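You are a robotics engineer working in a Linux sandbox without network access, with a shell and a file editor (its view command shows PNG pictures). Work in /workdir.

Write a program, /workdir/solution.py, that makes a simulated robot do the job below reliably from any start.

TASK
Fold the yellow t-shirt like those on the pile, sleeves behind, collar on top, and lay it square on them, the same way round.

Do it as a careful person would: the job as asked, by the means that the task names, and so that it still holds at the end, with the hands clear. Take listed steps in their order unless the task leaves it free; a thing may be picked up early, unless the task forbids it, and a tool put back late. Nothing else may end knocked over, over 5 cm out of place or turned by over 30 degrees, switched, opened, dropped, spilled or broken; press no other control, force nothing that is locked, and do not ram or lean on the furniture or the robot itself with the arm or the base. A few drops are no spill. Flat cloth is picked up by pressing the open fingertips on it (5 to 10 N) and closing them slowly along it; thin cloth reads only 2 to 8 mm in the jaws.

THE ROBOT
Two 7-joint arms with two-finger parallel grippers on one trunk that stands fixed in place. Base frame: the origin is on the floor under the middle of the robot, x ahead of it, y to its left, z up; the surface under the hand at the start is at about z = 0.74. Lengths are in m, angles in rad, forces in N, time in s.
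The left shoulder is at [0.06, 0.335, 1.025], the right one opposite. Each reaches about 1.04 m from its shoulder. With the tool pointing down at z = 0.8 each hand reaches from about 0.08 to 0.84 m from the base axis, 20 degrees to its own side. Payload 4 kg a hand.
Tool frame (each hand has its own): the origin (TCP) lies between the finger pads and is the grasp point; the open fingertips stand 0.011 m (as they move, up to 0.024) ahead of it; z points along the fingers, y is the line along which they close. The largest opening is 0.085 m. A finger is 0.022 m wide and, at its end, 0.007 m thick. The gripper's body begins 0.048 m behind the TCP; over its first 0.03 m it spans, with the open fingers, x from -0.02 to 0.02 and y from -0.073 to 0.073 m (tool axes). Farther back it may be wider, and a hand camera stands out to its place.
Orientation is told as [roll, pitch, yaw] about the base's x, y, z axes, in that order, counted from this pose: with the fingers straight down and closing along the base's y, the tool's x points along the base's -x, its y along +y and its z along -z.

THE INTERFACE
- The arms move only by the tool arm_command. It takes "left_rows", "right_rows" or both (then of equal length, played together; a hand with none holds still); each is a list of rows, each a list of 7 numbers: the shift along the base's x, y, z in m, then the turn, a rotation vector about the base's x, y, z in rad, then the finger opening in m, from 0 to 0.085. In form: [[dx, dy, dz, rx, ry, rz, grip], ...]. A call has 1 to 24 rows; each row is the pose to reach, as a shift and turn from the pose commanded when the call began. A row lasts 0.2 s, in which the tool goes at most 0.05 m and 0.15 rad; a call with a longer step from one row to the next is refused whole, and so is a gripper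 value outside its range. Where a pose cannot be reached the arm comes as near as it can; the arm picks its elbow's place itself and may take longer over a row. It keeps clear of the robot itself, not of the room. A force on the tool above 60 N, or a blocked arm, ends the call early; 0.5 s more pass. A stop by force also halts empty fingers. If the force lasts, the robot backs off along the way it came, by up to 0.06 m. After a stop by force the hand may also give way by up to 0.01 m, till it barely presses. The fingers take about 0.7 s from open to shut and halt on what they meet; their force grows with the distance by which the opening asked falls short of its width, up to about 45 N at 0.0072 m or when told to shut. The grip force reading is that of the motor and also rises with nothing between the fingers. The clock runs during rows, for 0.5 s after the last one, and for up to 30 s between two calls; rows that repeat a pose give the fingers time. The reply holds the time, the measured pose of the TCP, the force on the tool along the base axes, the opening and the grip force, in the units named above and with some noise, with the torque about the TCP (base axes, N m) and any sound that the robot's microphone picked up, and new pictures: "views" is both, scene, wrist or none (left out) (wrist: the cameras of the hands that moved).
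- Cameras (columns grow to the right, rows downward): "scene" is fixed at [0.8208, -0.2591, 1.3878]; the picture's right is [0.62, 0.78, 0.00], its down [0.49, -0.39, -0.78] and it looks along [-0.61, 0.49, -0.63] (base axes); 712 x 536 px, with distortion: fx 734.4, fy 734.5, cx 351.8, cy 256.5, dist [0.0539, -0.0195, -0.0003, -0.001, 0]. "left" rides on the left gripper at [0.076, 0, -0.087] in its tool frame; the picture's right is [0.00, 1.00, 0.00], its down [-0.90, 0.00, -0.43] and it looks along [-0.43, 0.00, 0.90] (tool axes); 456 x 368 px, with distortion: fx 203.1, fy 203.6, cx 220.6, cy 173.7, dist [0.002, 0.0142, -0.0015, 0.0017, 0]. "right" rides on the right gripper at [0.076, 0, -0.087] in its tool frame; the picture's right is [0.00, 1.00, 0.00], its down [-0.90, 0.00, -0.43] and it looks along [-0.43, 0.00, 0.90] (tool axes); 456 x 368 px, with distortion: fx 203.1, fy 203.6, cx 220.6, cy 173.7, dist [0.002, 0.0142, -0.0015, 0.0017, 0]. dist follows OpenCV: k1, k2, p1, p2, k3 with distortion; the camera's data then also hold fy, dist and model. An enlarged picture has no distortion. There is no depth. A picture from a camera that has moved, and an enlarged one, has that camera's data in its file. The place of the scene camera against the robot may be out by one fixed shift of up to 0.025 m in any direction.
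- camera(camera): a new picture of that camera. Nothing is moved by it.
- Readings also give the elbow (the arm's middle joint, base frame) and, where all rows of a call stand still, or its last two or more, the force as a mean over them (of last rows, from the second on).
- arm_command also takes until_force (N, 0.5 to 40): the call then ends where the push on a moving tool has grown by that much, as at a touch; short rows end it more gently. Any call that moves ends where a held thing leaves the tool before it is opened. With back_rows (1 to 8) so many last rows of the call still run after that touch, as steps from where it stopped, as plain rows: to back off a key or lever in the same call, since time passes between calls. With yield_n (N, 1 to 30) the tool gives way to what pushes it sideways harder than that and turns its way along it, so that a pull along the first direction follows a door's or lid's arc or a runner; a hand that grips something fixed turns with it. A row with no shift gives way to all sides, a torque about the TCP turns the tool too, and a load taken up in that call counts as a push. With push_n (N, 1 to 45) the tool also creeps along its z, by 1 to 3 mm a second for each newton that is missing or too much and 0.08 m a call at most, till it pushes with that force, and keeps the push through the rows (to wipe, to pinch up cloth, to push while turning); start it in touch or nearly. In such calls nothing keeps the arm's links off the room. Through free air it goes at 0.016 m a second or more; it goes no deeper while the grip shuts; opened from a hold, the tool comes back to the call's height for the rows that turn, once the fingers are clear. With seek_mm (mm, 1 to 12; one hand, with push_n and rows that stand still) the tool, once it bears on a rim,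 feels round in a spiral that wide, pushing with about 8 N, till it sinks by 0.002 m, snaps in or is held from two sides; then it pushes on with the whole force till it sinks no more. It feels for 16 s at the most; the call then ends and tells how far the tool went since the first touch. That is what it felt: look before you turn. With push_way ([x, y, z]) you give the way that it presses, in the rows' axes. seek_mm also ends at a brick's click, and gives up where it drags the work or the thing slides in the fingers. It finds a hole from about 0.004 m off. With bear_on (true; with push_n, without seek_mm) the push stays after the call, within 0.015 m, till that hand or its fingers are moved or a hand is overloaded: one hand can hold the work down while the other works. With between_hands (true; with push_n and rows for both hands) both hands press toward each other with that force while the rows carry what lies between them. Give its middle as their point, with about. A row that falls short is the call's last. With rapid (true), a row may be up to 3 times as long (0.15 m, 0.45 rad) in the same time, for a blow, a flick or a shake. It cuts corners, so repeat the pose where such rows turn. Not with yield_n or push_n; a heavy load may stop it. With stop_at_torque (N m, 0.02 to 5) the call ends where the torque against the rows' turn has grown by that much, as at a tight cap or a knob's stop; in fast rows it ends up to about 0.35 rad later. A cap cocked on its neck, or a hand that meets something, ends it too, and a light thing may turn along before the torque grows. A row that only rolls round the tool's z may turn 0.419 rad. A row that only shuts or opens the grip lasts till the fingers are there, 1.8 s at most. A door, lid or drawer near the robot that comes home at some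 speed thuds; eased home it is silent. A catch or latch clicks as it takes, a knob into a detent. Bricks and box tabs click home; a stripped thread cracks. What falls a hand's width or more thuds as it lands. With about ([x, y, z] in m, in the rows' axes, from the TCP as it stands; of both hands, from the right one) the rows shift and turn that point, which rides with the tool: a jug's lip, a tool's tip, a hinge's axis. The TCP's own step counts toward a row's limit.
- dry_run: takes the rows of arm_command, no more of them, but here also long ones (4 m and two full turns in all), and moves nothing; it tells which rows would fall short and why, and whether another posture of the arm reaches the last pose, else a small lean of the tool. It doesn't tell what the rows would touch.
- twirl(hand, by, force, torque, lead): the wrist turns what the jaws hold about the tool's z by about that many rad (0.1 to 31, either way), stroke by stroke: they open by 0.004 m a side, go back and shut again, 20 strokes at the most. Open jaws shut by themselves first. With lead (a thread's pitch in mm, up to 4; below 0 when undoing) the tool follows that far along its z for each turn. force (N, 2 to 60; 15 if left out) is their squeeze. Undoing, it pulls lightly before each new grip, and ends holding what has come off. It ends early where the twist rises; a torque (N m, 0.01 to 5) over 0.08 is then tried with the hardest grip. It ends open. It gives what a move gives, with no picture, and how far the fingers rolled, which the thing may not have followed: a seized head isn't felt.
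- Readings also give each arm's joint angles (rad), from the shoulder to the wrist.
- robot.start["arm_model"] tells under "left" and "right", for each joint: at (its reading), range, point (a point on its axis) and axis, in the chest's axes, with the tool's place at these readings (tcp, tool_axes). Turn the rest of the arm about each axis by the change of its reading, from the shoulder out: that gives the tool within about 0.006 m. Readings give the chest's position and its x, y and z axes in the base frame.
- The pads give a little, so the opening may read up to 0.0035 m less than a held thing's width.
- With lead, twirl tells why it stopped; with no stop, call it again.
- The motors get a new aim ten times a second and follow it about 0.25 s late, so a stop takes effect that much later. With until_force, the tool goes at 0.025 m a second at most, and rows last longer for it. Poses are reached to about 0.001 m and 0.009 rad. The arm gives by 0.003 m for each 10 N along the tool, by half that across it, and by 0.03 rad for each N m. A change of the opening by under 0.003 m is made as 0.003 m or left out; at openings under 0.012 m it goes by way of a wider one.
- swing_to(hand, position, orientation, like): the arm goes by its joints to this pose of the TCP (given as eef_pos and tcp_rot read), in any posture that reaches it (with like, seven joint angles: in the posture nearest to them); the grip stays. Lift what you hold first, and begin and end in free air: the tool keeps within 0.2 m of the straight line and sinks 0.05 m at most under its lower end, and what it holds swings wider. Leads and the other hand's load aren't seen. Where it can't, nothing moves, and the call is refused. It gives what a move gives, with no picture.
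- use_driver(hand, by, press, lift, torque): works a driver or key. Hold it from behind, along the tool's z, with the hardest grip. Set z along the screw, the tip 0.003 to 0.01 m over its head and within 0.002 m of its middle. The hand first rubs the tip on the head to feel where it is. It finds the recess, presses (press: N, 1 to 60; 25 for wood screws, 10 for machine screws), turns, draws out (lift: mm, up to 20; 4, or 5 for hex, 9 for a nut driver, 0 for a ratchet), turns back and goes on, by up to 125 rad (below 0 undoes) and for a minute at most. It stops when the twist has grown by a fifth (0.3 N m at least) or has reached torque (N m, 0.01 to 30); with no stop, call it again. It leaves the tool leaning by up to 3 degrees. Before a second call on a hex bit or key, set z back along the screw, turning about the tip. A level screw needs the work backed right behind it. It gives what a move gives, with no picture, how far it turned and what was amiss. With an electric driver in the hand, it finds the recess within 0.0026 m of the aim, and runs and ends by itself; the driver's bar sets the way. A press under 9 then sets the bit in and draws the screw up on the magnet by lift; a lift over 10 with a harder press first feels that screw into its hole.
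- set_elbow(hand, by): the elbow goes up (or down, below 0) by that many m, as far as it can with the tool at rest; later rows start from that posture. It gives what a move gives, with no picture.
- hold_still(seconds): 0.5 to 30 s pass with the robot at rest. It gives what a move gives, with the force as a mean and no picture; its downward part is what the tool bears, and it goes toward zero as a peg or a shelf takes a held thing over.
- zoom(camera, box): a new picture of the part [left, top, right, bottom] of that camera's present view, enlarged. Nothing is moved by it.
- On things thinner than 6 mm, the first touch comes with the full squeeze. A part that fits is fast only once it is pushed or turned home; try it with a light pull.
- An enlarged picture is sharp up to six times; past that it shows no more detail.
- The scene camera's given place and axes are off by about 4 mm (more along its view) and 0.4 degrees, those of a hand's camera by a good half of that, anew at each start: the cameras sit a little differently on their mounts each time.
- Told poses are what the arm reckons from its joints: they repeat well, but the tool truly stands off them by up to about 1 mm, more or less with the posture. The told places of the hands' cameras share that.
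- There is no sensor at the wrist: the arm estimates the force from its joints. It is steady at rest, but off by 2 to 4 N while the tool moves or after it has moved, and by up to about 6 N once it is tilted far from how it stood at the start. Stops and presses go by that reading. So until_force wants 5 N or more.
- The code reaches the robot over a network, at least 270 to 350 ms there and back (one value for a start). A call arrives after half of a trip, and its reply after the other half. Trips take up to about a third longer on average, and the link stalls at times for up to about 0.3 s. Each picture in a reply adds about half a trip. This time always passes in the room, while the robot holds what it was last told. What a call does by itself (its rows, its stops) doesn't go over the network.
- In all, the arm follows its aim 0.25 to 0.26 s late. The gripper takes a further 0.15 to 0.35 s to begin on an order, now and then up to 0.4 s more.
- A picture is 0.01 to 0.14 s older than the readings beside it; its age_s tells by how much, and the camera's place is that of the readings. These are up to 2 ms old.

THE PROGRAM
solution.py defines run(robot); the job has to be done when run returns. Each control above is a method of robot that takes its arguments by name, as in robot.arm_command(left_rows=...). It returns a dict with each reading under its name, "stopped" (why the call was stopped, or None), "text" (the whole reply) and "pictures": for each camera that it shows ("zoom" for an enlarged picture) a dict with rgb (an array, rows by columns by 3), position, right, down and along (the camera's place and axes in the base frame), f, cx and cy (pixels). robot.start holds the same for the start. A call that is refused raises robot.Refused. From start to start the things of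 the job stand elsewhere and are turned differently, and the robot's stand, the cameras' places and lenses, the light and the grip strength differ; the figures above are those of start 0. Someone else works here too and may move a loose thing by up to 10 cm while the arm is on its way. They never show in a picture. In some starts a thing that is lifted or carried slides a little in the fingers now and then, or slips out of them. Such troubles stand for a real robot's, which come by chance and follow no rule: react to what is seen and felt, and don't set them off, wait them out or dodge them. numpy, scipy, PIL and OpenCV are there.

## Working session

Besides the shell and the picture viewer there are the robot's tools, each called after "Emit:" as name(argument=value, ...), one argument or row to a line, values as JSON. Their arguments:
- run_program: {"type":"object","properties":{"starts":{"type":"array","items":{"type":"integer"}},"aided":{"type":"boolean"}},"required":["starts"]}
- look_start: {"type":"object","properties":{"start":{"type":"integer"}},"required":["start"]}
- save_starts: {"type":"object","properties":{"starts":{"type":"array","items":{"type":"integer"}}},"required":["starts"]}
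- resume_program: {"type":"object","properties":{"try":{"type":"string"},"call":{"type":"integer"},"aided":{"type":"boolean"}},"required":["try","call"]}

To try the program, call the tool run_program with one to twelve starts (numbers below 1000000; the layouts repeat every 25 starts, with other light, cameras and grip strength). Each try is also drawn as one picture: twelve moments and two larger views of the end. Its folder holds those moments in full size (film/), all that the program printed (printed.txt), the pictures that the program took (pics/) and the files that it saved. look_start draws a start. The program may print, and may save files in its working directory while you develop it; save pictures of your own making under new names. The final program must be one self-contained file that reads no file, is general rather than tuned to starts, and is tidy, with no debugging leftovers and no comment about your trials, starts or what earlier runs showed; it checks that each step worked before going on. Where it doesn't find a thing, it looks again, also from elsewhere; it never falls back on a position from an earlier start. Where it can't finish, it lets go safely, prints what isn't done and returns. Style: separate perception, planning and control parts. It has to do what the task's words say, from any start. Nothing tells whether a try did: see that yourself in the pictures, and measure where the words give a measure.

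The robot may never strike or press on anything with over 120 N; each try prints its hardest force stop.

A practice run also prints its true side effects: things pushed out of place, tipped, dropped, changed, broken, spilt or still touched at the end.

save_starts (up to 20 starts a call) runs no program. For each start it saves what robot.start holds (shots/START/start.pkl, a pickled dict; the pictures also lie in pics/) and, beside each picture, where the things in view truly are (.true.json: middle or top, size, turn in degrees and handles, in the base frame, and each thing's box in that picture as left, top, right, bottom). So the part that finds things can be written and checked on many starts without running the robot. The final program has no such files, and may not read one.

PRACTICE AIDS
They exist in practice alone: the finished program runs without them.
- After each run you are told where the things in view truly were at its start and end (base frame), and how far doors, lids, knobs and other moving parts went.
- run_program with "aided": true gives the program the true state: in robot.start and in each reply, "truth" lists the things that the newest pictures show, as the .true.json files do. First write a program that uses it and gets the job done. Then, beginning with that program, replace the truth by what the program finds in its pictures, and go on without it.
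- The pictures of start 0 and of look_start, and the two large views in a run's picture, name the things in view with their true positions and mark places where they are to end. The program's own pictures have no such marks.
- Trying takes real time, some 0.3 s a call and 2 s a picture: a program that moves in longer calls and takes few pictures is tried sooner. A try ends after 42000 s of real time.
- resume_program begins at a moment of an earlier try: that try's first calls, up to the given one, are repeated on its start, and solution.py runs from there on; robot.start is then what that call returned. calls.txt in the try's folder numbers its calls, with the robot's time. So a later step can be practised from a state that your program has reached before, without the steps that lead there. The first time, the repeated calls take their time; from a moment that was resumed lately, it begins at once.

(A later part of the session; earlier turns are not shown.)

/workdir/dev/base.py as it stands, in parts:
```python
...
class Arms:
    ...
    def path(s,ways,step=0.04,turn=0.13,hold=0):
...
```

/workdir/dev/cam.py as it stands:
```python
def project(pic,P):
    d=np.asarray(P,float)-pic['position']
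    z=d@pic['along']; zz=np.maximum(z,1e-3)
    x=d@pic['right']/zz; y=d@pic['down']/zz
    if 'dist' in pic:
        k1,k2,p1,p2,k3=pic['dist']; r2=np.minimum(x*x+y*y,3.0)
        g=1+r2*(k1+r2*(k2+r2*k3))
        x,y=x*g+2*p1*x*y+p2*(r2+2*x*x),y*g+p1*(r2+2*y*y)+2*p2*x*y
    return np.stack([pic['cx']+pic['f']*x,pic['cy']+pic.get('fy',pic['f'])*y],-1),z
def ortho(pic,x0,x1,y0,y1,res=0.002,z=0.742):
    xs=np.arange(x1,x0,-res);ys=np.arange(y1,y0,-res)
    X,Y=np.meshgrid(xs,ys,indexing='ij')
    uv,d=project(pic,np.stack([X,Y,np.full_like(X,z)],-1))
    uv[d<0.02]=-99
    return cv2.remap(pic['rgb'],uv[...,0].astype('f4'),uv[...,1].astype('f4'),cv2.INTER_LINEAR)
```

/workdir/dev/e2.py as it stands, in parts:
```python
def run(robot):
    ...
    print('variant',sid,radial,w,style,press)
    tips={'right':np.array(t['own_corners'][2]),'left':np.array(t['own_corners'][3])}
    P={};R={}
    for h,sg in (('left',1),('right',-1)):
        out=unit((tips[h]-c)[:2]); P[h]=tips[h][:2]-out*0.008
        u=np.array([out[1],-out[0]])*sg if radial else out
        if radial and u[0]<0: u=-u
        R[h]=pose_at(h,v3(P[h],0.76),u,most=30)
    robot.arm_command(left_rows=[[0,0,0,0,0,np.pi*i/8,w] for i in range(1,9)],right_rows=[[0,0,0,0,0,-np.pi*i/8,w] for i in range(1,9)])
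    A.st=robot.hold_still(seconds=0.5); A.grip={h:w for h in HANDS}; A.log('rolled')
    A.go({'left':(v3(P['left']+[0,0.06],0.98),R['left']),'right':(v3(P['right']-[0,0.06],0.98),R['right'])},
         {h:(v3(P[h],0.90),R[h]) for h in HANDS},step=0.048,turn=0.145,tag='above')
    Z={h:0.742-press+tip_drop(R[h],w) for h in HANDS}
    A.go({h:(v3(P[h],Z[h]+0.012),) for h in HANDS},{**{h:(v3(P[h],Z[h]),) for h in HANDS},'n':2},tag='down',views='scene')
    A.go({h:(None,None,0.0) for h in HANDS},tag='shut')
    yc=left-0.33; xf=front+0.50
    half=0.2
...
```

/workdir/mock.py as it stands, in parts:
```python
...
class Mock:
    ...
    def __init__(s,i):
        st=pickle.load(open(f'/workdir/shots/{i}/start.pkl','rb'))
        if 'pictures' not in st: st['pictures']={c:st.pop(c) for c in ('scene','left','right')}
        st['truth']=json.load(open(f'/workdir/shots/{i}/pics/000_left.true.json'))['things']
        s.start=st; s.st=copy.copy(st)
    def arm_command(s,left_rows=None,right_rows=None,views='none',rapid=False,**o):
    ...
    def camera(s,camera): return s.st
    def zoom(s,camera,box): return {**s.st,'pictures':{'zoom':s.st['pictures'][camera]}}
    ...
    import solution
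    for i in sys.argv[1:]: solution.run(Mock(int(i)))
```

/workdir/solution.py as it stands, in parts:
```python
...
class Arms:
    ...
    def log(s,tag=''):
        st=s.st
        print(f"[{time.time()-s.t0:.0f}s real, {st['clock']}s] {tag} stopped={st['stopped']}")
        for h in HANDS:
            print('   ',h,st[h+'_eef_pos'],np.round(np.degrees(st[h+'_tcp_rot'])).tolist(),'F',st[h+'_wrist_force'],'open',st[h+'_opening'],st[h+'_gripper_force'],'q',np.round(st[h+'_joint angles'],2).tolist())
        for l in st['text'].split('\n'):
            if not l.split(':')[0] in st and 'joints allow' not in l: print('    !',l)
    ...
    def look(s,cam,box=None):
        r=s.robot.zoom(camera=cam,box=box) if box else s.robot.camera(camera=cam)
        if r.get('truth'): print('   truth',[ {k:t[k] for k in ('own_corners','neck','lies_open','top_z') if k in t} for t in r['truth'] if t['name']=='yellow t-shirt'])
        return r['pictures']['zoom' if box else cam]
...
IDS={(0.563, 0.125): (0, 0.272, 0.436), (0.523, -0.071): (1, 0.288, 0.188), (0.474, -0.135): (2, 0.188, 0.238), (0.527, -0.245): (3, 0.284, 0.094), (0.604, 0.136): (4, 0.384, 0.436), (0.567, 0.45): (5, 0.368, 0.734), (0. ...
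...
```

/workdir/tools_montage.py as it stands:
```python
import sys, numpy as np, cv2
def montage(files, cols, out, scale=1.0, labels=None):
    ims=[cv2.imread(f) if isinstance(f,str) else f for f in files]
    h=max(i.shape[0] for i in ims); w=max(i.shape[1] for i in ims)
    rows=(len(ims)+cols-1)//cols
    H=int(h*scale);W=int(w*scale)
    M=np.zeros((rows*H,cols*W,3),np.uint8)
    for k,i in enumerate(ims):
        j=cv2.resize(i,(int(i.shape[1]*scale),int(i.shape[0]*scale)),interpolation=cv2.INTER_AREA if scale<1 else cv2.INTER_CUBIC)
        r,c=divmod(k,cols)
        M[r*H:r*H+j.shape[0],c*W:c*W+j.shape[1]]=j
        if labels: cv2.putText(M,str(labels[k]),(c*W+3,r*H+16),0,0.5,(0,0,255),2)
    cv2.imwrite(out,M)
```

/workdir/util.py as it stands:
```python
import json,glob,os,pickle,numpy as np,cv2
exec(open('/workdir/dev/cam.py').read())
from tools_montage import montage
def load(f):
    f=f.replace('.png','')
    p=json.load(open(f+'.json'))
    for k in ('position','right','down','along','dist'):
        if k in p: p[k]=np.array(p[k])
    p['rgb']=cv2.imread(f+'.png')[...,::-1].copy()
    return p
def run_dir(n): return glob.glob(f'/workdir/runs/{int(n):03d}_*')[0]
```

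```bash
cd /workdir; python3 -c "
from util import *
ims=[];lab=[]
for i in (0,14,21,7):
    fs=sorted(glob.glob(f'runs/005_start{i}/pics/*.png'))[3:]
    for f in [fs[0],fs[2]]+[f for f in fs[3:] if 'scene' not in f]:
        im=cv2.imread(f); ims.append(cv2.resize(im,(456,368))); lab.append(f'{i} '+os.path.basename(f))
montage(ims,4,'tmp/a.png',1.0,lab)
"; for i in 0 19 14; do grep -A2 -E "down|shut" runs/005_start$i/printed.txt | cut -c1-110; done
```

```text
[99s real, 14.0s] down stopped=None
    left [0.5348, 0.2055, 0.7682] [-0.0, -0.0, -70.0] F [-0.1, -1.5, 11.5] open 0.0461 1.8 q [0.58, 0.83, 0.53
    right [0.5476, 0.033, 0.7651] [-0.0, 0.0, 80.0] F [-0.3, 0.1, 4.7] open 0.0456 0.2 q [1.15, 1.33, 1.34, 1.
[554s real, 20.1s] shut stopped=None
    left [0.5363, 0.2043, 0.7711] [0.0, -1.0, -71.0] F [-0.8, -2.2, 11.5] open 0.0068 24.7 q [0.58, 0.82, 0.53
    right [0.549, 0.033, 0.7678] [-0.0, -0.0, 80.0] F [1.6, -0.2, 7.4] open 0.0065 14.2 q [1.15, 1.32, 1.34, 1
[53s real, 14.3s] down stopped=None
    left [0.4879, -0.0182, 0.8156] [0.0, 0.0, -50.0] F [0.2, -1.9, -0.5] open 0.0451 0.0 q [0.77, 0.8, 0.15, 1
    right [0.5606, -0.1752, 0.8043] [0.0, -0.0, 100.0] F [-0.6, -0.3, -0.7] open 0.0451 0.1 q [0.88, 1.03, 1.1
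[101s real, 16.1s] shut stopped=None
    left [0.4882, -0.018, 0.8165] [0.0, -0.0, -50.0] F [0.2, -1.9, -0.5] open 0.0 23.9 q [0.77, 0.8, 0.15, 1.4
    right [0.5604, -0.1749, 0.8046] [0.0, -0.0, 100.0] F [-0.2, 0.0, -0.7] open 0.0 32.1 q [0.89, 1.03, 1.13, 
[108s real, 16.0s] down stopped=None
    left [0.3729, 0.0764, 0.7624] [-0.0, -0.0, -27.0] F [-1.7, 1.4, 8.8] open 0.0661 1.9 q [1.35, 0.93, 1.06, 
    right [0.5012, -0.0405, 0.7611] [0.0, 0.0, 124.0] F [-0.2, -0.6, 2.7] open 0.0655 1.5 q [0.95, 0.93, 0.65,
[591s real, 22.0s] shut stopped=None
    left [0.3732, 0.0727, 0.769] [-1.0, -1.0, -27.0] F [-1.3, -4.0, 20.7] open 0.0101 37.3 q [1.36, 0.92, 1.08
    right [0.5029, -0.0396, 0.7667] [-1.0, -0.0, 124.0] F [0.2, -1.0, 13.5] open 0.0066 19.4 q [0.95, 0.92, 0.
```

View /workdir/tmp/a.png

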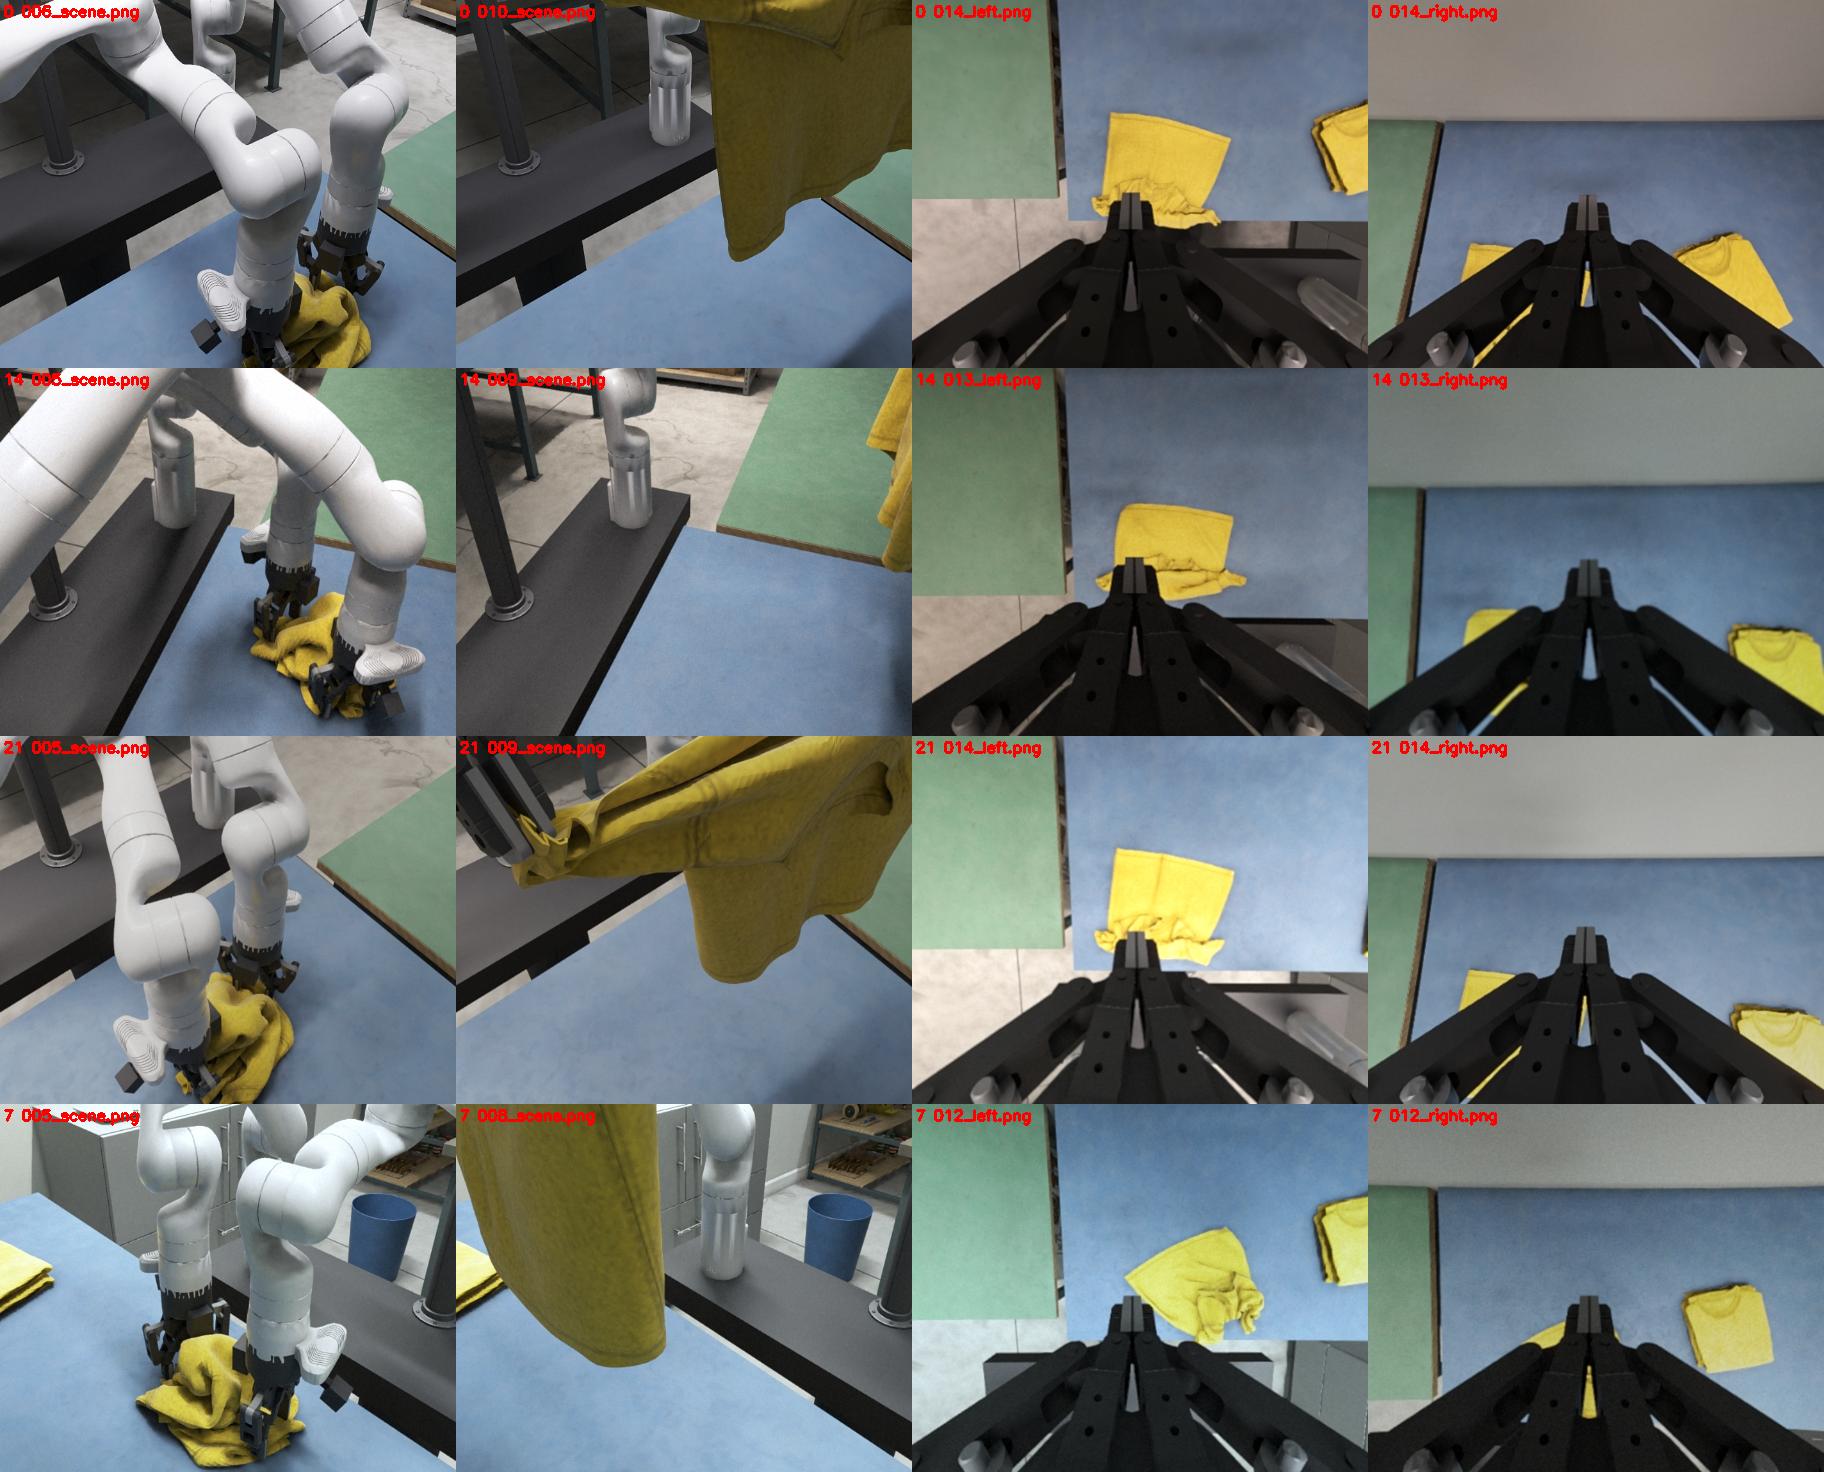

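```bash
cd /workdir; grep -H '    !' runs/005_start*/printed.txt | cut -c10-330 | head -20; for i in 0 21 17 7 8 1; do echo $i; grep -A2 -E "s\] lift" runs/005_start$i/printed.txt | cut -c1-100; cat runs/005_start$i/calls.txt | tr '\n' ';' | sed 's/arm_command//g'; echo; done
```

```text
0
[848s real, 24.4s] lift stopped=None
    left [0.5781, 0.2943, 1.3236] [0.0, 37.0, 177.0] F [0.6, -5.6, 0.1] open 0.0048 44.7 q [0.51, 0.
    right [0.5773, -0.0818, 1.3268] [0.0, 37.0, -163.0] F [0.8, 5.7, -1.3] open 0.0048 45.0 q [1.2, 
1 3.7 s ;2 5.0 s hold_still;3 11.9 s ;4 14.0 s ;5 20.1 s ;6 24.4 s ;7 26.0 s ;8 31.2 s ;9 33.8 s ;10 37.3 s ;11 40.7 s hold_still;12 43.5 s hold_still;
21
[874s real, 21.9s] lift stopped=None
    left [0.5795, 0.2511, 1.3231] [1.0, 37.0, 175.0] F [-0.3, -4.6, -2.0] open 0.0051 44.1 q [0.22, 
    right [0.5787, -0.1251, 1.3276] [0.0, 36.0, -166.0] F [0.8, 5.1, -1.7] open 0.0048 43.3 q [1.17,
1 3.4 s ;2 4.8 s hold_still;3 9.3 s ;4 11.4 s ;5 17.4 s ;6 21.9 s ;7 23.6 s ;8 26.0 s ;9 30.1 s ;10 33.4 s ;11 37.6 s ;12 41.0 s hold_still;13 43.8 s hold_still;
17
[713s real, 18.3s] lift stopped=None
    left [0.5745, 0.2496, 1.3182] [-1.0, 35.0, 174.0] F [1.6, -11.1, -0.4] open 0.0077 29.3 q [0.87,
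    right [0.576, -0.1252, 1.3195] [1.0, 36.0, -166.0] F [0.4, 11.3, 0.5] open 0.0035 42.8 q [1.16, 
1 3.5 s ;2 4.8 s hold_still;3 8.8 s ;4 10.8 s ;5 14.2 s ;6 18.3 s ;7 20.4 s ;8 25.5 s ;9 27.7 s ;10 29.2 s ;11 32.5 s hold_still;12 35.3 s hold_still;
7
[896s real, 19.4s] lift stopped=None
    left [0.5801, 0.0481, 1.3188] [1.0, 37.0, 162.0] F [0.7, -10.3, -2.0] open 0.0085 36.2 q [1.21, 
    right [0.579, -0.3254, 1.3224] [-0.0, 37.0, -180.0] F [0.3, 10.0, -1.9] open 0.0048 41.5 q [2.13
1 3.4 s ;2 4.6 s hold_still;3 8.8 s ;4 10.8 s ;5 14.5 s ;6 19.4 s ;7 21.0 s ;8 25.9 s ;9 27.5 s ;10 31.2 s ;11 34.4 s hold_still;12 37.2 s hold_still;
8
[769s real, 21.4s] lift stopped=None
    left [0.5754, 0.1968, 1.3226] [-1.0, 36.0, 170.0] F [-0.8, -3.5, 1.4] open 0.0053 16.1 q [0.78, 
    right [0.5794, -0.1861, 1.3247] [0.0, 35.0, -170.0] F [-1.1, 2.6, -0.9] open 0.0039 8.4 q [1.13,
1 3.3 s ;2 4.6 s hold_still;3 9.1 s ;4 11.7 s ;5 17.8 s ;6 21.4 s ;7 23.6 s ;8 28.0 s ;9 29.6 s ;10 32.9 s ;11 36.2 s hold_still;12 39.0 s hold_still;
1
[767s real, 17.9s] lift stopped=None
    left [0.5743, 0.0452, 1.3179] [-1.0, 36.0, 161.0] F [1.8, -10.4, 0.1] open 0.0079 16.8 q [1.22, 
    right [0.5774, -0.3284, 1.3201] [0.0, 35.0, -179.0] F [-2.3, 12.3, -2.2] open 0.006 9.9 q [2.21,
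1 3.6 s ;2 4.9 s hold_still;3 7.7 s ;4 9.7 s ;5 14.2 s ;6 17.9 s ;7 20.2 s ;8 22.5 s ;9 27.4 s ;10 29.8 s ;11 33.6 s ;12 36.9 s hold_still;13 39.7 s hold_still;
```

View /workdir/runs/005_start21/film.png

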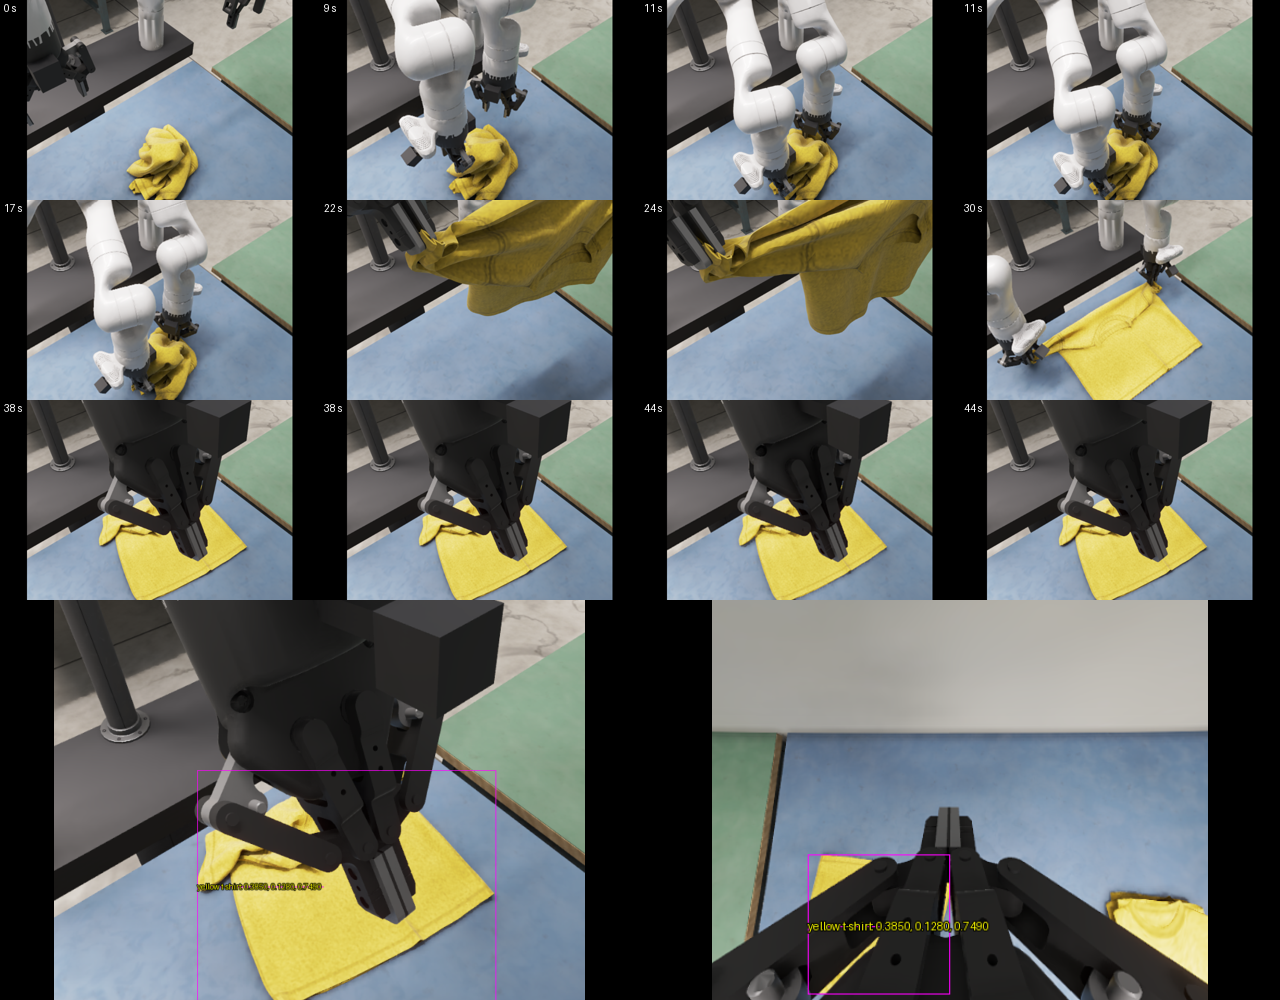

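```bash
cd /workdir; cat > dev/rec.py <<'E'

# ---- practice harness (not part of the final program)
import time as _time, pickle as _pickle, traceback as _tb
class Recorder:
    def __init__(s,robot):
        s._r=robot; s.start=robot.start; s.Refused=robot.Refused; s.t0=_time.time(); s.n=0; s.calls=[]
        s.f=open('log.txt','w'); s.truth=robot.start.get('truth'); s.clock=0
    def note(s,*a):
        s.f.write('## '+' '.join(str(np.round(x,3).tolist()) if isinstance(x,(np.ndarray,float)) else str(x) for x in a)+'\n'); s.f.flush()
    def shirt(s):
        return next((t for t in s.truth or [] if t['name']=='yellow t-shirt'),None)
    def __getattr__(s,name):
        def call(**k):
            r=getattr(s._r,name)(**k); s.n+=1
            if r.get('truth') and any(t['name']=='yellow t-shirt' for t in r['truth']): s.truth=r['truth']
            s.clock=r.get('clock',s.clock)
            s.calls.append((name,k,{a:b for a,b in r.items() if a!='pictures'},_time.time()-s.t0))
            o={a:(len(b) if a.endswith('rows') else b) for a,b in k.items() if a!='views'}
            s.f.write(f"{s.n} [{_time.time()-s.t0:.0f}s {r.get('clock')}] {name} {o}\n")
            if name not in ('camera','zoom','dry_run'):
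                for h in ('left','right'):
                    s.f.write(f"   {h[0]} {r[h+'_eef_pos']} {np.round(np.degrees(r[h+'_tcp_rot'])).astype(int).tolist()} F{r[h+'_wrist_force']} o{r[h+'_opening']} {r[h+'_gripper_force']} q{np.round(r[h+'_joint angles'],1).tolist()}\n")
            if name not in ('camera','zoom'):
                for l in r['text'].split('\n'):
                    if not l.startswith(('left_','right_','clock','chest')) and 'joints allow' not in l: s.f.write('   ! '+l+'\n')
            t=s.shirt()
            if t and name not in ('dry_run','zoom'): s.f.write(f"   T {t.get('own_corners')} n{t.get('neck')} open{t.get('lies_open')} top{t.get('top_z')}\n")
            s.f.flush()
            return r
        return call
_run=run
def run(robot):
    global note
    rec=Recorder(robot); note=rec.note
    try: _run(rec)
    except Exception:
        rec.f.write(_tb.format_exc()); print(_tb.format_exc()[-400:])
    rec.f.close(); _pickle.dump(rec.calls,open('calls.pkl','wb'))
E
cat > dev/core.py <<'E'
import numpy as np
import cv2
from scipy.spatial.transform import Rotation

HANDS = ('left', 'right')
SIDE = {'left': 1, 'right': -1}
SHOULDER = {h: np.array([0.06, 0.335 * SIDE[h], 1.025]) for h in HANDS}
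UP = np.array([0.0, 0.0, 1.0])
TABLE_Z = 0.74
def note(*a): pass

def unit(v):
    v = np.asarray(v, float)
    return v / max(np.linalg.norm(v), 1e-9)

def at(xy, z):
    return np.array([xy[0], xy[1], z], float)

def across(v):
    return np.array([-v[1], v[0]])

def heading(v):
    return float(np.degrees(np.arctan2(v[1], v[0])))

def direction(degrees):
    return np.array([np.cos(np.radians(degrees)), np.sin(np.radians(degrees))])

def wrap(degrees):
    return (degrees + 180) % 360 - 180

# ---------------------------------------------------------------- tool poses
FORWARD = np.diag([1.0, -1.0, -1.0])

def tool_axes(turn, tilt=0.0, lean=0.0):
    return Rotation.from_euler('ZXY', [turn, lean, -tilt], degrees=True).as_matrix() @ FORWARD

def bearing(hand, p):
    return heading(np.asarray(p[:2]) - SHOULDER[hand][:2])

def strain(hand, p, turn, tilt, lean=0.0):
    """Above 1 where a pose is out of the arm's comfortable range."""
    z = tool_axes(turn, tilt, lean)[:, 2]
    w = np.asarray(p) - 0.31 * z - SHOULDER[hand]
    d = np.linalg.norm(w)
    if not 0.26 < d < 0.70:
        return 1 + max(d - 0.70, 0.26 - d) * 10
    a = (0.421 ** 2 - 0.314 ** 2 + d * d) / (2 * d)
    elbow = w / d * a + unit(UP - w * w[2] / d ** 2) * np.sqrt(0.421 ** 2 - a * a)
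    bend = np.degrees(np.arccos(np.clip(unit(w - elbow) @ z, -1, 1)))
    return max(bend / 108, d / 0.70)

def least_tilt(hand, p, turn, least=0, most=75, lean=0.0):
    tilts = np.arange(least, most + 1, 3)
    strains = np.array([strain(hand, p, turn, t, lean) for t in tilts])
    return float(tilts[np.argmin(np.maximum(strains, 1))])

def tip_drop(tilt, opening):
    ahead = 0.024 - 0.93 * (0.0572 - np.sqrt(0.0572 ** 2 - (opening / 2 - 0.005) ** 2))
    return ahead * np.cos(np.radians(tilt)) + 0.011 * abs(np.sin(np.radians(tilt)))

def pose(p, turn, tilt=0.0, lean=0.0, grip=np.nan):
    return np.array([*p, turn, tilt, lean, grip], float)

class Arms:
    def __init__(self, robot):
        self.robot = robot
        self.state = robot.start
        self.grip = {h: 0.085 for h in HANDS}

    def axes(self, hand):
        return Rotation.from_euler('xyz', self.state[hand + '_tcp_rot']).as_matrix() @ np.diag([-1.0, 1, -1])

    def pose(self, hand):
        turn, lean, tilt = Rotation.from_matrix(self.axes(hand) @ FORWARD).as_euler('ZXY', degrees=True)
        return pose(self.state[hand + '_eef_pos'], turn, -tilt, lean, self.grip[hand])

    def turn_cameras_forward(self):
        rows = {h + '_rows': [[0, 0, 0, 0, 0, SIDE[h] * np.pi * k / 8, 0.085] for k in range(1, 9)] for h in HANDS}
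        self.state = self.robot.arm_command(**rows)

    def track(self, ways, step=0.047, swing=7.5):
        now = {h: self.pose(h) for h in HANDS if any(h in w for w in ways)}
        out = {h: [] for h in now}
        for way in ways:
            goal = {h: np.where(np.isnan(way.get(h, p)), p, way.get(h, p)) for h, p in now.items()}
            count = way.get('rows', 1)
            for h in now:
                d = goal[h] - now[h]
                count = max(count, np.linalg.norm(d[:3]) / way.get('step', step),
                            np.hypot(abs(d[3]) + abs(d[5]) * 0.5, np.hypot(d[4], d[5])) / swing)
            count = int(np.ceil(count))
            for h in now:
                out[h] += [now[h] + (goal[h] - now[h]) * k / count for k in range(1, count + 1)]
            now = goal
        return out

    def rows(self, hand, poses):
        origin, axes = self.pose(hand)[:3], self.axes(hand)
        return [[*map(float, p[:3] - origin), *map(float, Rotation.from_matrix(tool_axes(*p[3:6]) @ axes.T).as_rotvec()),
                 float(np.clip(p[6], 0, 0.085))] for p in poses]

    def move(self, *ways, step=0.047, swing=7.5, **options):
        track = self.track(ways, step, swing)
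        count = len(next(iter(track.values())))
        for first in range(0, count, 24):
            rows = {h + '_rows': self.rows(h, t[first:first + 24]) for h, t in track.items()}
            self.state = self.robot.arm_command(**rows, **options)
            for h, t in track.items():
                self.grip[h] = t[first:first + 24][-1][6]
            miss = max(np.linalg.norm(self.pose(h)[:3] - t[first:first + 24][-1][:3]) for h, t in track.items())
            if self.state['stopped'] or miss > 0.02:
                return False
        return True

    def tension(self):
        line = unit(self.pose('right')[:3] - self.pose('left')[:3])
        return float((np.array(self.state['left_wrist_force']) - self.state['right_wrist_force']) @ line / 2)

# ---------------------------------------------------------------- perception
CELL = 0.002
X_RANGE, Y_RANGE = (0.10, 1.20), (-1.20, 0.90)

def project(picture, points):
    d = np.asarray(points, float) - picture['position']
    depth = np.maximum(d @ picture['along'], 1e-3)
    x, y = d @ picture['right'] / depth, d @ picture['down'] / depth
    slope = y
    if 'dist' in picture:
        k1, k2, p1, p2, k3 = picture['dist']
        r2 = np.minimum(x * x + y * y, 3.0)
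        g = 1 + r2 * (k1 + r2 * (k2 + r2 * k3))
        x, y = x * g + 2 * p1 * x * y + p2 * (r2 + 2 * x * x), y * g + p1 * (r2 + 2 * y * y) + 2 * p2 * x * y
    return picture['cx'] + picture['f'] * x, picture['cy'] + picture.get('fy', picture['f']) * y, slope

def cell_to_xy(rc):
    return np.array([X_RANGE[1], Y_RANGE[1]]) - np.asarray(rc, float) * CELL

def xy_to_cell(xy):
    return (np.array([X_RANGE[1], Y_RANGE[1]]) - np.asarray(xy, float)) / CELL

SHAPE = (round((X_RANGE[1] - X_RANGE[0]) / CELL), round((Y_RANGE[1] - Y_RANGE[0]) / CELL))
GRID = cell_to_xy(np.moveaxis(np.indices(SHAPE), 0, -1))

def top_view(picture, z):
    u, v, slope = project(picture, np.dstack([GRID, np.full(SHAPE, z)]))
    rgb = cv2.remap(picture['rgb'], u.astype('f4'), v.astype('f4'), cv2.INTER_LINEAR).astype('f4')
    h, w = picture['rgb'].shape[:2]
    seen = (u > 1) & (u < w - 2) & (v > 1) & (v < h - 2)
    fingers = (slope > 0.12) & (rgb.max(-1) < 75) | (slope > 0.12) & (np.ptp(rgb, axis=-1) < 0.2 * rgb.max(-1)) | (slope > 0.6)
    return rgb, seen & (cv2.dilate(fingers.astype('u1'), np.ones((7, 7))) == 0)

def yellowness(rgb):
    return (np.minimum(rgb[..., 0], rgb[..., 1]) - rgb[..., 2]) / (rgb.max(-1) + 10)

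def blueness(rgb):
    return np.minimum(rgb[..., 2] - rgb[..., 1], (rgb[..., 2] - rgb[..., 0]) / 2) / (rgb.max(-1) + 10)

def cloth_mask(pictures, z):
    yes, no = np.zeros(SHAPE, bool), np.zeros(SHAPE, bool)
    for picture in pictures:
        rgb, seen = top_view(picture, z)
        yellow = yellowness(rgb) > 0.25
        yes |= seen & yellow
        no |= seen & ~yellow
    return cv2.morphologyEx((yes & ~no).astype('u1'), cv2.MORPH_OPEN, np.ones((3, 3)))

def blobs(mask, least=0.01):
    found = cv2.findContours(mask, cv2.RETR_EXTERNAL, cv2.CHAIN_APPROX_NONE)[0]
    return [cell_to_xy(c[:, 0, ::-1]) for c in found if cv2.contourArea(c) * CELL ** 2 > least]
E
cat > dev/e3.py <<'E'

def view_pose(hand, xy, z=1.24, least=9):
    p = at(xy, z)
    return pose(p, 0, least_tilt(hand, p, 0, least), 0, 0.085)

def pinch_pose(hand, xy, closing, opening, z=0.742, prefer=None, least=0):
    best = None
    for turn in (closing + 90, closing - 90):
        turn = bearing(hand, xy) + wrap(turn - bearing(hand, xy))
        for dev in range(-80, 81, 5):
            t = turn + dev
            if abs(t - bearing(hand, xy)) > 115: continue
            tilt = least_tilt(hand, at(xy, 0.76), t, least, 51)
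            s = strain(hand, at(xy, 0.76), t, tilt)
            cost = abs(dev) + max(tilt, 0) + 1000 * max(s - 1, 0) + 0.1 * abs(t - bearing(hand, xy)) + (0 if prefer is None else 40 * (1 - direction(t) @ prefer))
            if best is None or cost < best[0]: best = (cost, t, tilt)
    _, t, tilt = best
    s, c = np.sin(np.radians(tilt)), np.cos(np.radians(tilt))
    back = (0.022 * s - 0.011 * c * min(tilt / 15, 1)) if tilt > 0 else 0
    return pose(at(np.asarray(xy) - direction(t) * back, z + tip_drop(tilt, opening)), t, tilt, 0, opening)

def shifted(p, d, grip=None):
    q = p.copy(); q[:3] += d
    if grip is not None: q[6] = grip
    return q

def pinch(A, P, style):
    A.move({h: shifted(p, [0, 0, 0.16]) for h, p in P.items()})
    ways = [{h: shifted(p, [0, 0, 0.015]) for h, p in P.items()}, {**P, 'rows': 2}]
    if style == 0:
        A.move(*ways)
        A.move({h: shifted(A.pose(h), 0, 0.0) for h in P})
    elif style == 1:
        A.move(*ways, {**{h: shifted(p, [0, 0, 0.001], 0.0) for h, p in P.items()}, 'rows': 4}, {**{h: shifted(p, [0, 0, 0.004], 0.0) for h, p in P.items()}, 'rows': 4})
    else:
        A.move(*ways, {h: shifted(p, [0, 0, 0.0003], 0.0) for h, p in P.items()}, {**{h: shifted(p, [0, 0, 0.003], 0.0) for h, p in P.items()}, 'rows': 6})

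def pair(c, half, z, least=0, grip=0.0):
    o = {}
    for h in HANDS:
        p = at([c[0], c[1] + SIDE[h] * half], z)
        turn = 0.6 * bearing(h, p)
        o[h] = pose(p, turn, least_tilt(h, p, turn, least), 0, grip)
    return o

def release(A, away, hands=HANDS):
    P = {h: A.pose(h) for h in hands}
    A.move({h: shifted(p, [0, 0, 0.001], 0.04) for h, p in P.items()}, {**{h: shifted(p, [0, 0, 0.004], 0.04) for h, p in P.items()}, 'rows': 4},
           {h: shifted(p, at(away[h], 0.04), 0.04) for h, p in P.items()}, {h: shifted(p, at(away[h], 0.15), 0.04) for h, p in P.items()})

def survey(A, robot, front, yc, zoom=True):
    ways = {'left': view_pose('left', [front + 0.19, yc + 0.13]), 'right': view_pose('right', [front + 0.27, yc - 0.13])}
    if not A.move(ways): A.move(ways)
    pics = [robot.camera(camera=h)['pictures'][h] for h in HANDS]
    if zoom:
        robot.zoom(camera='left', box=[145, 10, 385, 204]); robot.zoom(camera='right', box=[55, 20, 295, 214])
    return pics

def run(robot):
    A = Arms(robot)
    t = robot.shirt(); c = np.array(t['centre'])
    sid, front, left = IDS[tuple(t['centre'][:2])]
    k = STARTS.index(sid)
    rule = k % 2; style = k % 3; closing2 = [0, 45, 90][k // 4]; lay2 = ['away', 'toward'][k // 2 % 2]; w2 = [0.045, 0.03][k % 2]
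    print(sid, 'rule', rule, 'style', style, 'closing2', closing2, lay2, w2)
    front = max(front, 0.235)
    A.turn_cameras_forward()
    A.move({'left': view_pose('left', [c[0] - 0.05, c[1] + 0.13]), 'right': view_pose('right', [c[0] - 0.05, c[1] - 0.13])})
    pics = [robot.camera(camera=h)['pictures'][h] for h in HANDS]
    robot.zoom(camera='left', box=[200, 40, 330, 150]); robot.zoom(camera='right', box=[110, 40, 240, 150])
    B = blobs(cloth_mask(pics, 0.748))
    heap = min(B, key=lambda b: np.linalg.norm(b.mean(0) - c[:2]))
    yc = float(np.clip(0, left - 0.38, left - 0.29))
    if rule == 0:
        tips = {'right': np.array(t['own_corners'][2][:2]), 'left': np.array(t['own_corners'][3][:2])}
        tips = {h: p - unit(p - c[:2]) * 0.008 for h, p in tips.items()}
    else:
        tips = {h: heap[heap[:, 1] * SIDE[h] > (heap[:, 1] * SIDE[h]).max() - 0.006].mean(0) - [0, SIDE[h] * 0.014] for h in HANDS}
    note('tips', tips)
    line = unit(tips['left'] - tips['right'])
    P = {h: pinch_pose(h, tips[h], heading(line) + 90, 0.045, prefer=line * SIDE[h], least=-12) for h in HANDS}
    note('P', P)
    pinch(A, P, style)
    top = [front + 0.36, yc]
    A.move({h: shifted(p, [0, 0, 0.06], 0.0) for h, p in P.items()}, pair(top, 0.15, 1.10, 9))
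    A.move(pair(top, 0.26, 1.10, 9), until_force=5)
    half = np.linalg.norm(A.pose('left')[:3] - A.pose('right')[:3]) / 2
    note('half', half, 'tension', A.tension())
    half -= max(A.tension() - 2, 0) / 600
    A.move(pair(top, half, 1.04, 6), pair([front + 0.11, yc], half, 0.80), pair([front + 0.07, yc], half - 0.012, 0.785))
    release(A, {h: [0, 0] for h in HANDS})
    survey(A, robot, front, yc)
    t = robot.shirt()
    hem = sorted([np.array(p[:2]) for p in t['own_corners'][:2]], key=lambda p: -p[1])
    width = np.linalg.norm(hem[0] - hem[1]); print('open', t['lies_open'], 'hem', round(width, 3))
    if width < 0.2: return
    line = unit(hem[0] - hem[1]); inward = across(line) * np.sign(across(line) @ (np.array(t['centre'][:2]) - hem[0]))
    tips = {h: p - line * SIDE[h] * 0.015 + inward * 0.015 for h, p in zip(HANDS, hem)}
    P = {h: pinch_pose(h, tips[h], heading(line) + closing2 * SIDE[h], w2) for h in HANDS}
    note('P', P)
    pinch(A, P, style)
    x0 = max(front + 0.16, 0.50) if lay2 == 'away' else front + 0.50
    A.move({h: shifted(p, [0, 0, 0.06], 0.0) for h, p in P.items()}, pair([x0, yc], 0.145, 1.30, 15))
    robot.camera(camera='scene')
    A.move(pair([x0, yc], 0.20, 1.30, 15), until_force=5)
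    half = np.linalg.norm(A.pose('left')[:3] - A.pose('right')[:3]) / 2
    note('half', half, 'tension', A.tension())
    half -= max(A.tension() - 2, 0) / 600
    if lay2 == 'away':
        A.move(pair([front + 0.10, yc], half, 1.12), pair([front + 0.50, yc], half, 0.82), pair([front + 0.54, yc], half - 0.004, 0.775))
    else:
        A.move(pair([x0, yc], half, 1.22, 15), pair([front + 0.11, yc], half, 0.82), pair([front + 0.06, yc], half - 0.004, 0.775))
    release(A, {h: [0.02 if lay2 == 'away' else -0.02, 0] for h in HANDS})
    survey(A, robot, front, yc)
    print('open', robot.shirt()['lies_open'])
STARTS=[0,8,14,17,21,23,13,1,19,24,16,4]
E
cat > mk.sh <<'E'
cd /workdir; f=""; for n in "$@"; do f="$f dev/$n.py"; done; cat $f > solution.py
E
sh mk.sh core ids e3 rec
python3 - <<'E'
s=open('/workdir/mock.py').read()
s=s.replace("    for i in sys.argv[1:]: solution.run(Mock(int(i)))","    import os; os.chdir('/workdir/tmp')\n    for i in sys.argv[1:]:\n        solution.run(Mock(int(i))); os.system(f'cp log.txt mock{i}.txt')")
open('/workdir/mock.py','w').write(s)
E
sed -i 's/if width < 0.2: return/if width < 0.02: return/' solution.py; python3 mock.py 0 8 14 17 21 23 13 1 19 24 16 4; grep -h "## P" tmp/mock{0,8,13,24}.txt | tr -s ' ' | cut -c1-200; grep -v "  T" tmp/mock24.txt | cut -c1-70 | tail -42; sh mk.sh core ids e3 rec
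```

```text
0 rule 0 style 0 closing2 0 away 0.045
open 0.18 hem 0.08
open 0.18
8 rule 1 style 1 closing2 0 away 0.03
open 0.18 hem 0.078
open 0.18
14 rule 0 style 2 closing2 0 toward 0.045
open 0.18 hem 0.079
open 0.18
17 rule 1 style 0 closing2 0 toward 0.03
open 0.18 hem 0.079
open 0.18
21 rule 0 style 1 closing2 45 away 0.045
open 0.18 hem 0.079
open 0.18
23 rule 1 style 2 closing2 45 away 0.03
open 0.18 hem 0.079
open 0.18
13 rule 0 style 0 closing2 45 toward 0.045
open 0.18 hem 0.079
open 0.18
1 rule 1 style 1 closing2 45 toward 0.03
open 0.18 hem 0.079
open 0.18
19 rule 0 style 2 closing2 90 away 0.045
open 0.18 hem 0.08
open 0.18
24 rule 1 style 0 closing2 90 away 0.03
open 0.18 hem 0.079
open 0.18
16 rule 0 style 1 closing2 90 toward 0.045
open 0.18 hem 0.079
open 0.18
4 rule 1 style 2 closing2 90 toward 0.03
open 0.18 hem 0.078
open 0.18
## P {'left': array([ 5.34658075e-01, 2.05454496e-01, 7.65267536e-01, 9.42033396e+01,
## P {'left': array([ 5.03205719e-01, 1.40398525e-01, 7.63449225e-01, -9.64993463e+01,
## P {'left': array([ 4.30000000e-01, 1.24117647e-01, 7.65267536e-01, 8.50785293e+01,
## P {'left': array([ 4.15321742e-01, 4.59565465e-02, 7.65180755e-01, -5.22531946e+01,
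## P {'left': array([ 4.09865375e-01, 1.55596525e-02, 7.65267536e-01, 7.17018149e+01,
## P {'left': array([ 0.45850725, -0.03843896, 0.76344922, -23.60018987,
## P {'left': array([ 5.81000000e-01, 1.44000000e-01, 7.65267536e-01, 9.31868067e+01,
## P {'left': array([ 0.56375837, 0.07205232, 0.76518075, -8.02723751, 0. ,
   l [0.454, 0.248, 0.935] [0, 0, 173] F[0.0, 0.0, 0.0] o0.04 0.0 q[-0
   r [0.454, -0.248, 0.935] [0, 0, -173] F[0.0, 0.0, 0.0] o0.04 0.0 q[
14 [0s 25.6] arm_command {'left_rows': 9, 'right_rows': 9}
   l [0.574, 0.13, 1.24] [0, 18, 180] F[0.0, 0.0, 0.0] o0.085 0.0 q[-0
   r [0.654, -0.13, 1.24] [0, 27, -180] F[0.0, 0.0, 0.0] o0.085 0.0 q[
15 [0s 25.6] camera {'camera': 'left'}
16 [0s 25.6] camera {'camera': 'right'}
17 [0s 25.6] zoom {'camera': 'left', 'box': [145, 10, 385, 204]}
18 [0s 25.6] zoom {'camera': 'right', 'box': [55, 20, 295, 214]}
## P {'left': array([ 0.56375837,  0.07205232,  0.76518075, -8.0272375
        0.        ,  0.03      ]), 'right': array([ 0.61205232,  0.065
        0.        ,  0.03      ])}
19 [0s 28.1] arm_command {'left_rows': 8, 'right_rows': 8}
   l [0.5638, 0.0721, 0.9252] [0, 0, 172] F[0.0, 0.0, 0.0] o0.03 0.0 q
   r [0.6121, 0.0652, 0.9252] [0, 0, 172] F[0.0, 0.0, 0.0] o0.03 0.0 q
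20 [0s 30.2] arm_command {'left_rows': 6, 'right_rows': 6}
   l [0.5638, 0.0721, 0.7652] [0, 0, 172] F[0.0, 0.0, 0.0] o0.03 0.0 q
   r [0.6121, 0.0652, 0.7652] [0, 0, 172] F[0.0, 0.0, 0.0] o0.03 0.0 q
21 [0s 31.3] arm_command {'left_rows': 1, 'right_rows': 1}
   l [0.5638, 0.0721, 0.7652] [0, 0, 172] F[0.0, 0.0, 0.0] o0.004 0.0 
   r [0.6121, 0.0652, 0.7652] [0, 0, 172] F[0.0, 0.0, 0.0] o0.004 0.0 
22 [0s 35.0] arm_command {'left_rows': 14, 'right_rows': 14}
   l [0.544, 0.145, 1.3] [0, 21, 167] F[0.0, 0.0, 0.0] o0.004 0.0 q[-0
   r [0.544, -0.145, 1.3] [0, 21, -167] F[0.0, 0.0, 0.0] o0.004 0.0 q[
23 [0s 35.0] camera {'camera': 'scene'}
24 [0s 36.3] arm_command {'left_rows': 2, 'right_rows': 2, 'until_forc
   l [0.544, 0.2, 1.3] [0, 21, 171] F[0.0, 0.0, 0.0] o0.004 0.0 q[-0.1
   r [0.544, -0.2, 1.3] [0, 21, -171] F[0.0, 0.0, 0.0] o0.004 0.0 q[-0
## half 0.2 tension 0.0
25 [0s 40.8] arm_command {'left_rows': 18, 'right_rows': 18}
   l [0.924, 0.196, 0.775] [0, 36, 175] F[0.0, 0.0, 0.0] o0.004 0.0 q[
   r [0.924, -0.196, 0.775] [0, 36, -175] F[0.0, 0.0, 0.0] o0.004 0.0 
26 [0s 43.5] arm_command {'left_rows': 9, 'right_rows': 9}
   l [0.944, 0.196, 0.925] [0, 36, 175] F[0.0, 0.0, 0.0] o0.04 0.0 q[-
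   r [0.944, -0.196, 0.925] [0, 36, -175] F[0.0, 0.0, 0.0] o0.04 0.0 q
27 [0s 46.6] arm_command {'left_rows': 11, 'right_rows': 11}
   l [0.574, 0.13, 1.24] [0, 18, 180] F[0.0, 0.0, 0.0] o0.085 0.0 q[-0
   r [0.654, -0.13, 1.24] [0, 27, -180] F[0.0, 0.0, 0.0] o0.085 0.0 q[
28 [0s 46.6] camera {'camera': 'left'}
29 [0s 46.6] camera {'camera': 'right'}
30 [0s 46.6] zoom {'camera': 'left', 'box': [145, 10, 385, 204]}
31 [0s 46.6] zoom {'camera': 'right', 'box': [55, 20, 295, 214]}
```

```bash
cd /workdir; python3 - <<'E'
s=open('dev/e3.py').read()
s=s.replace("tilt = least_tilt(hand, at(xy, 0.76), t, least, 51)","tilt = least_tilt(hand, at(xy, 0.76), t, least if prefer is None or direction(t) @ prefer > 0 else -least, 51)")
s=s.replace("note('P', P)","note('P', P['left'], P['right'])")
open('dev/e3.py','w').write(s)
E
sh mk.sh core ids e3 rec; python3 mock.py 0 24
```

```text
0 rule 0 style 0 closing2 0 away 0.045
open 0.18 hem 0.08
24 rule 1 style 0 closing2 90 away 0.03
open 0.18 hem 0.079
```

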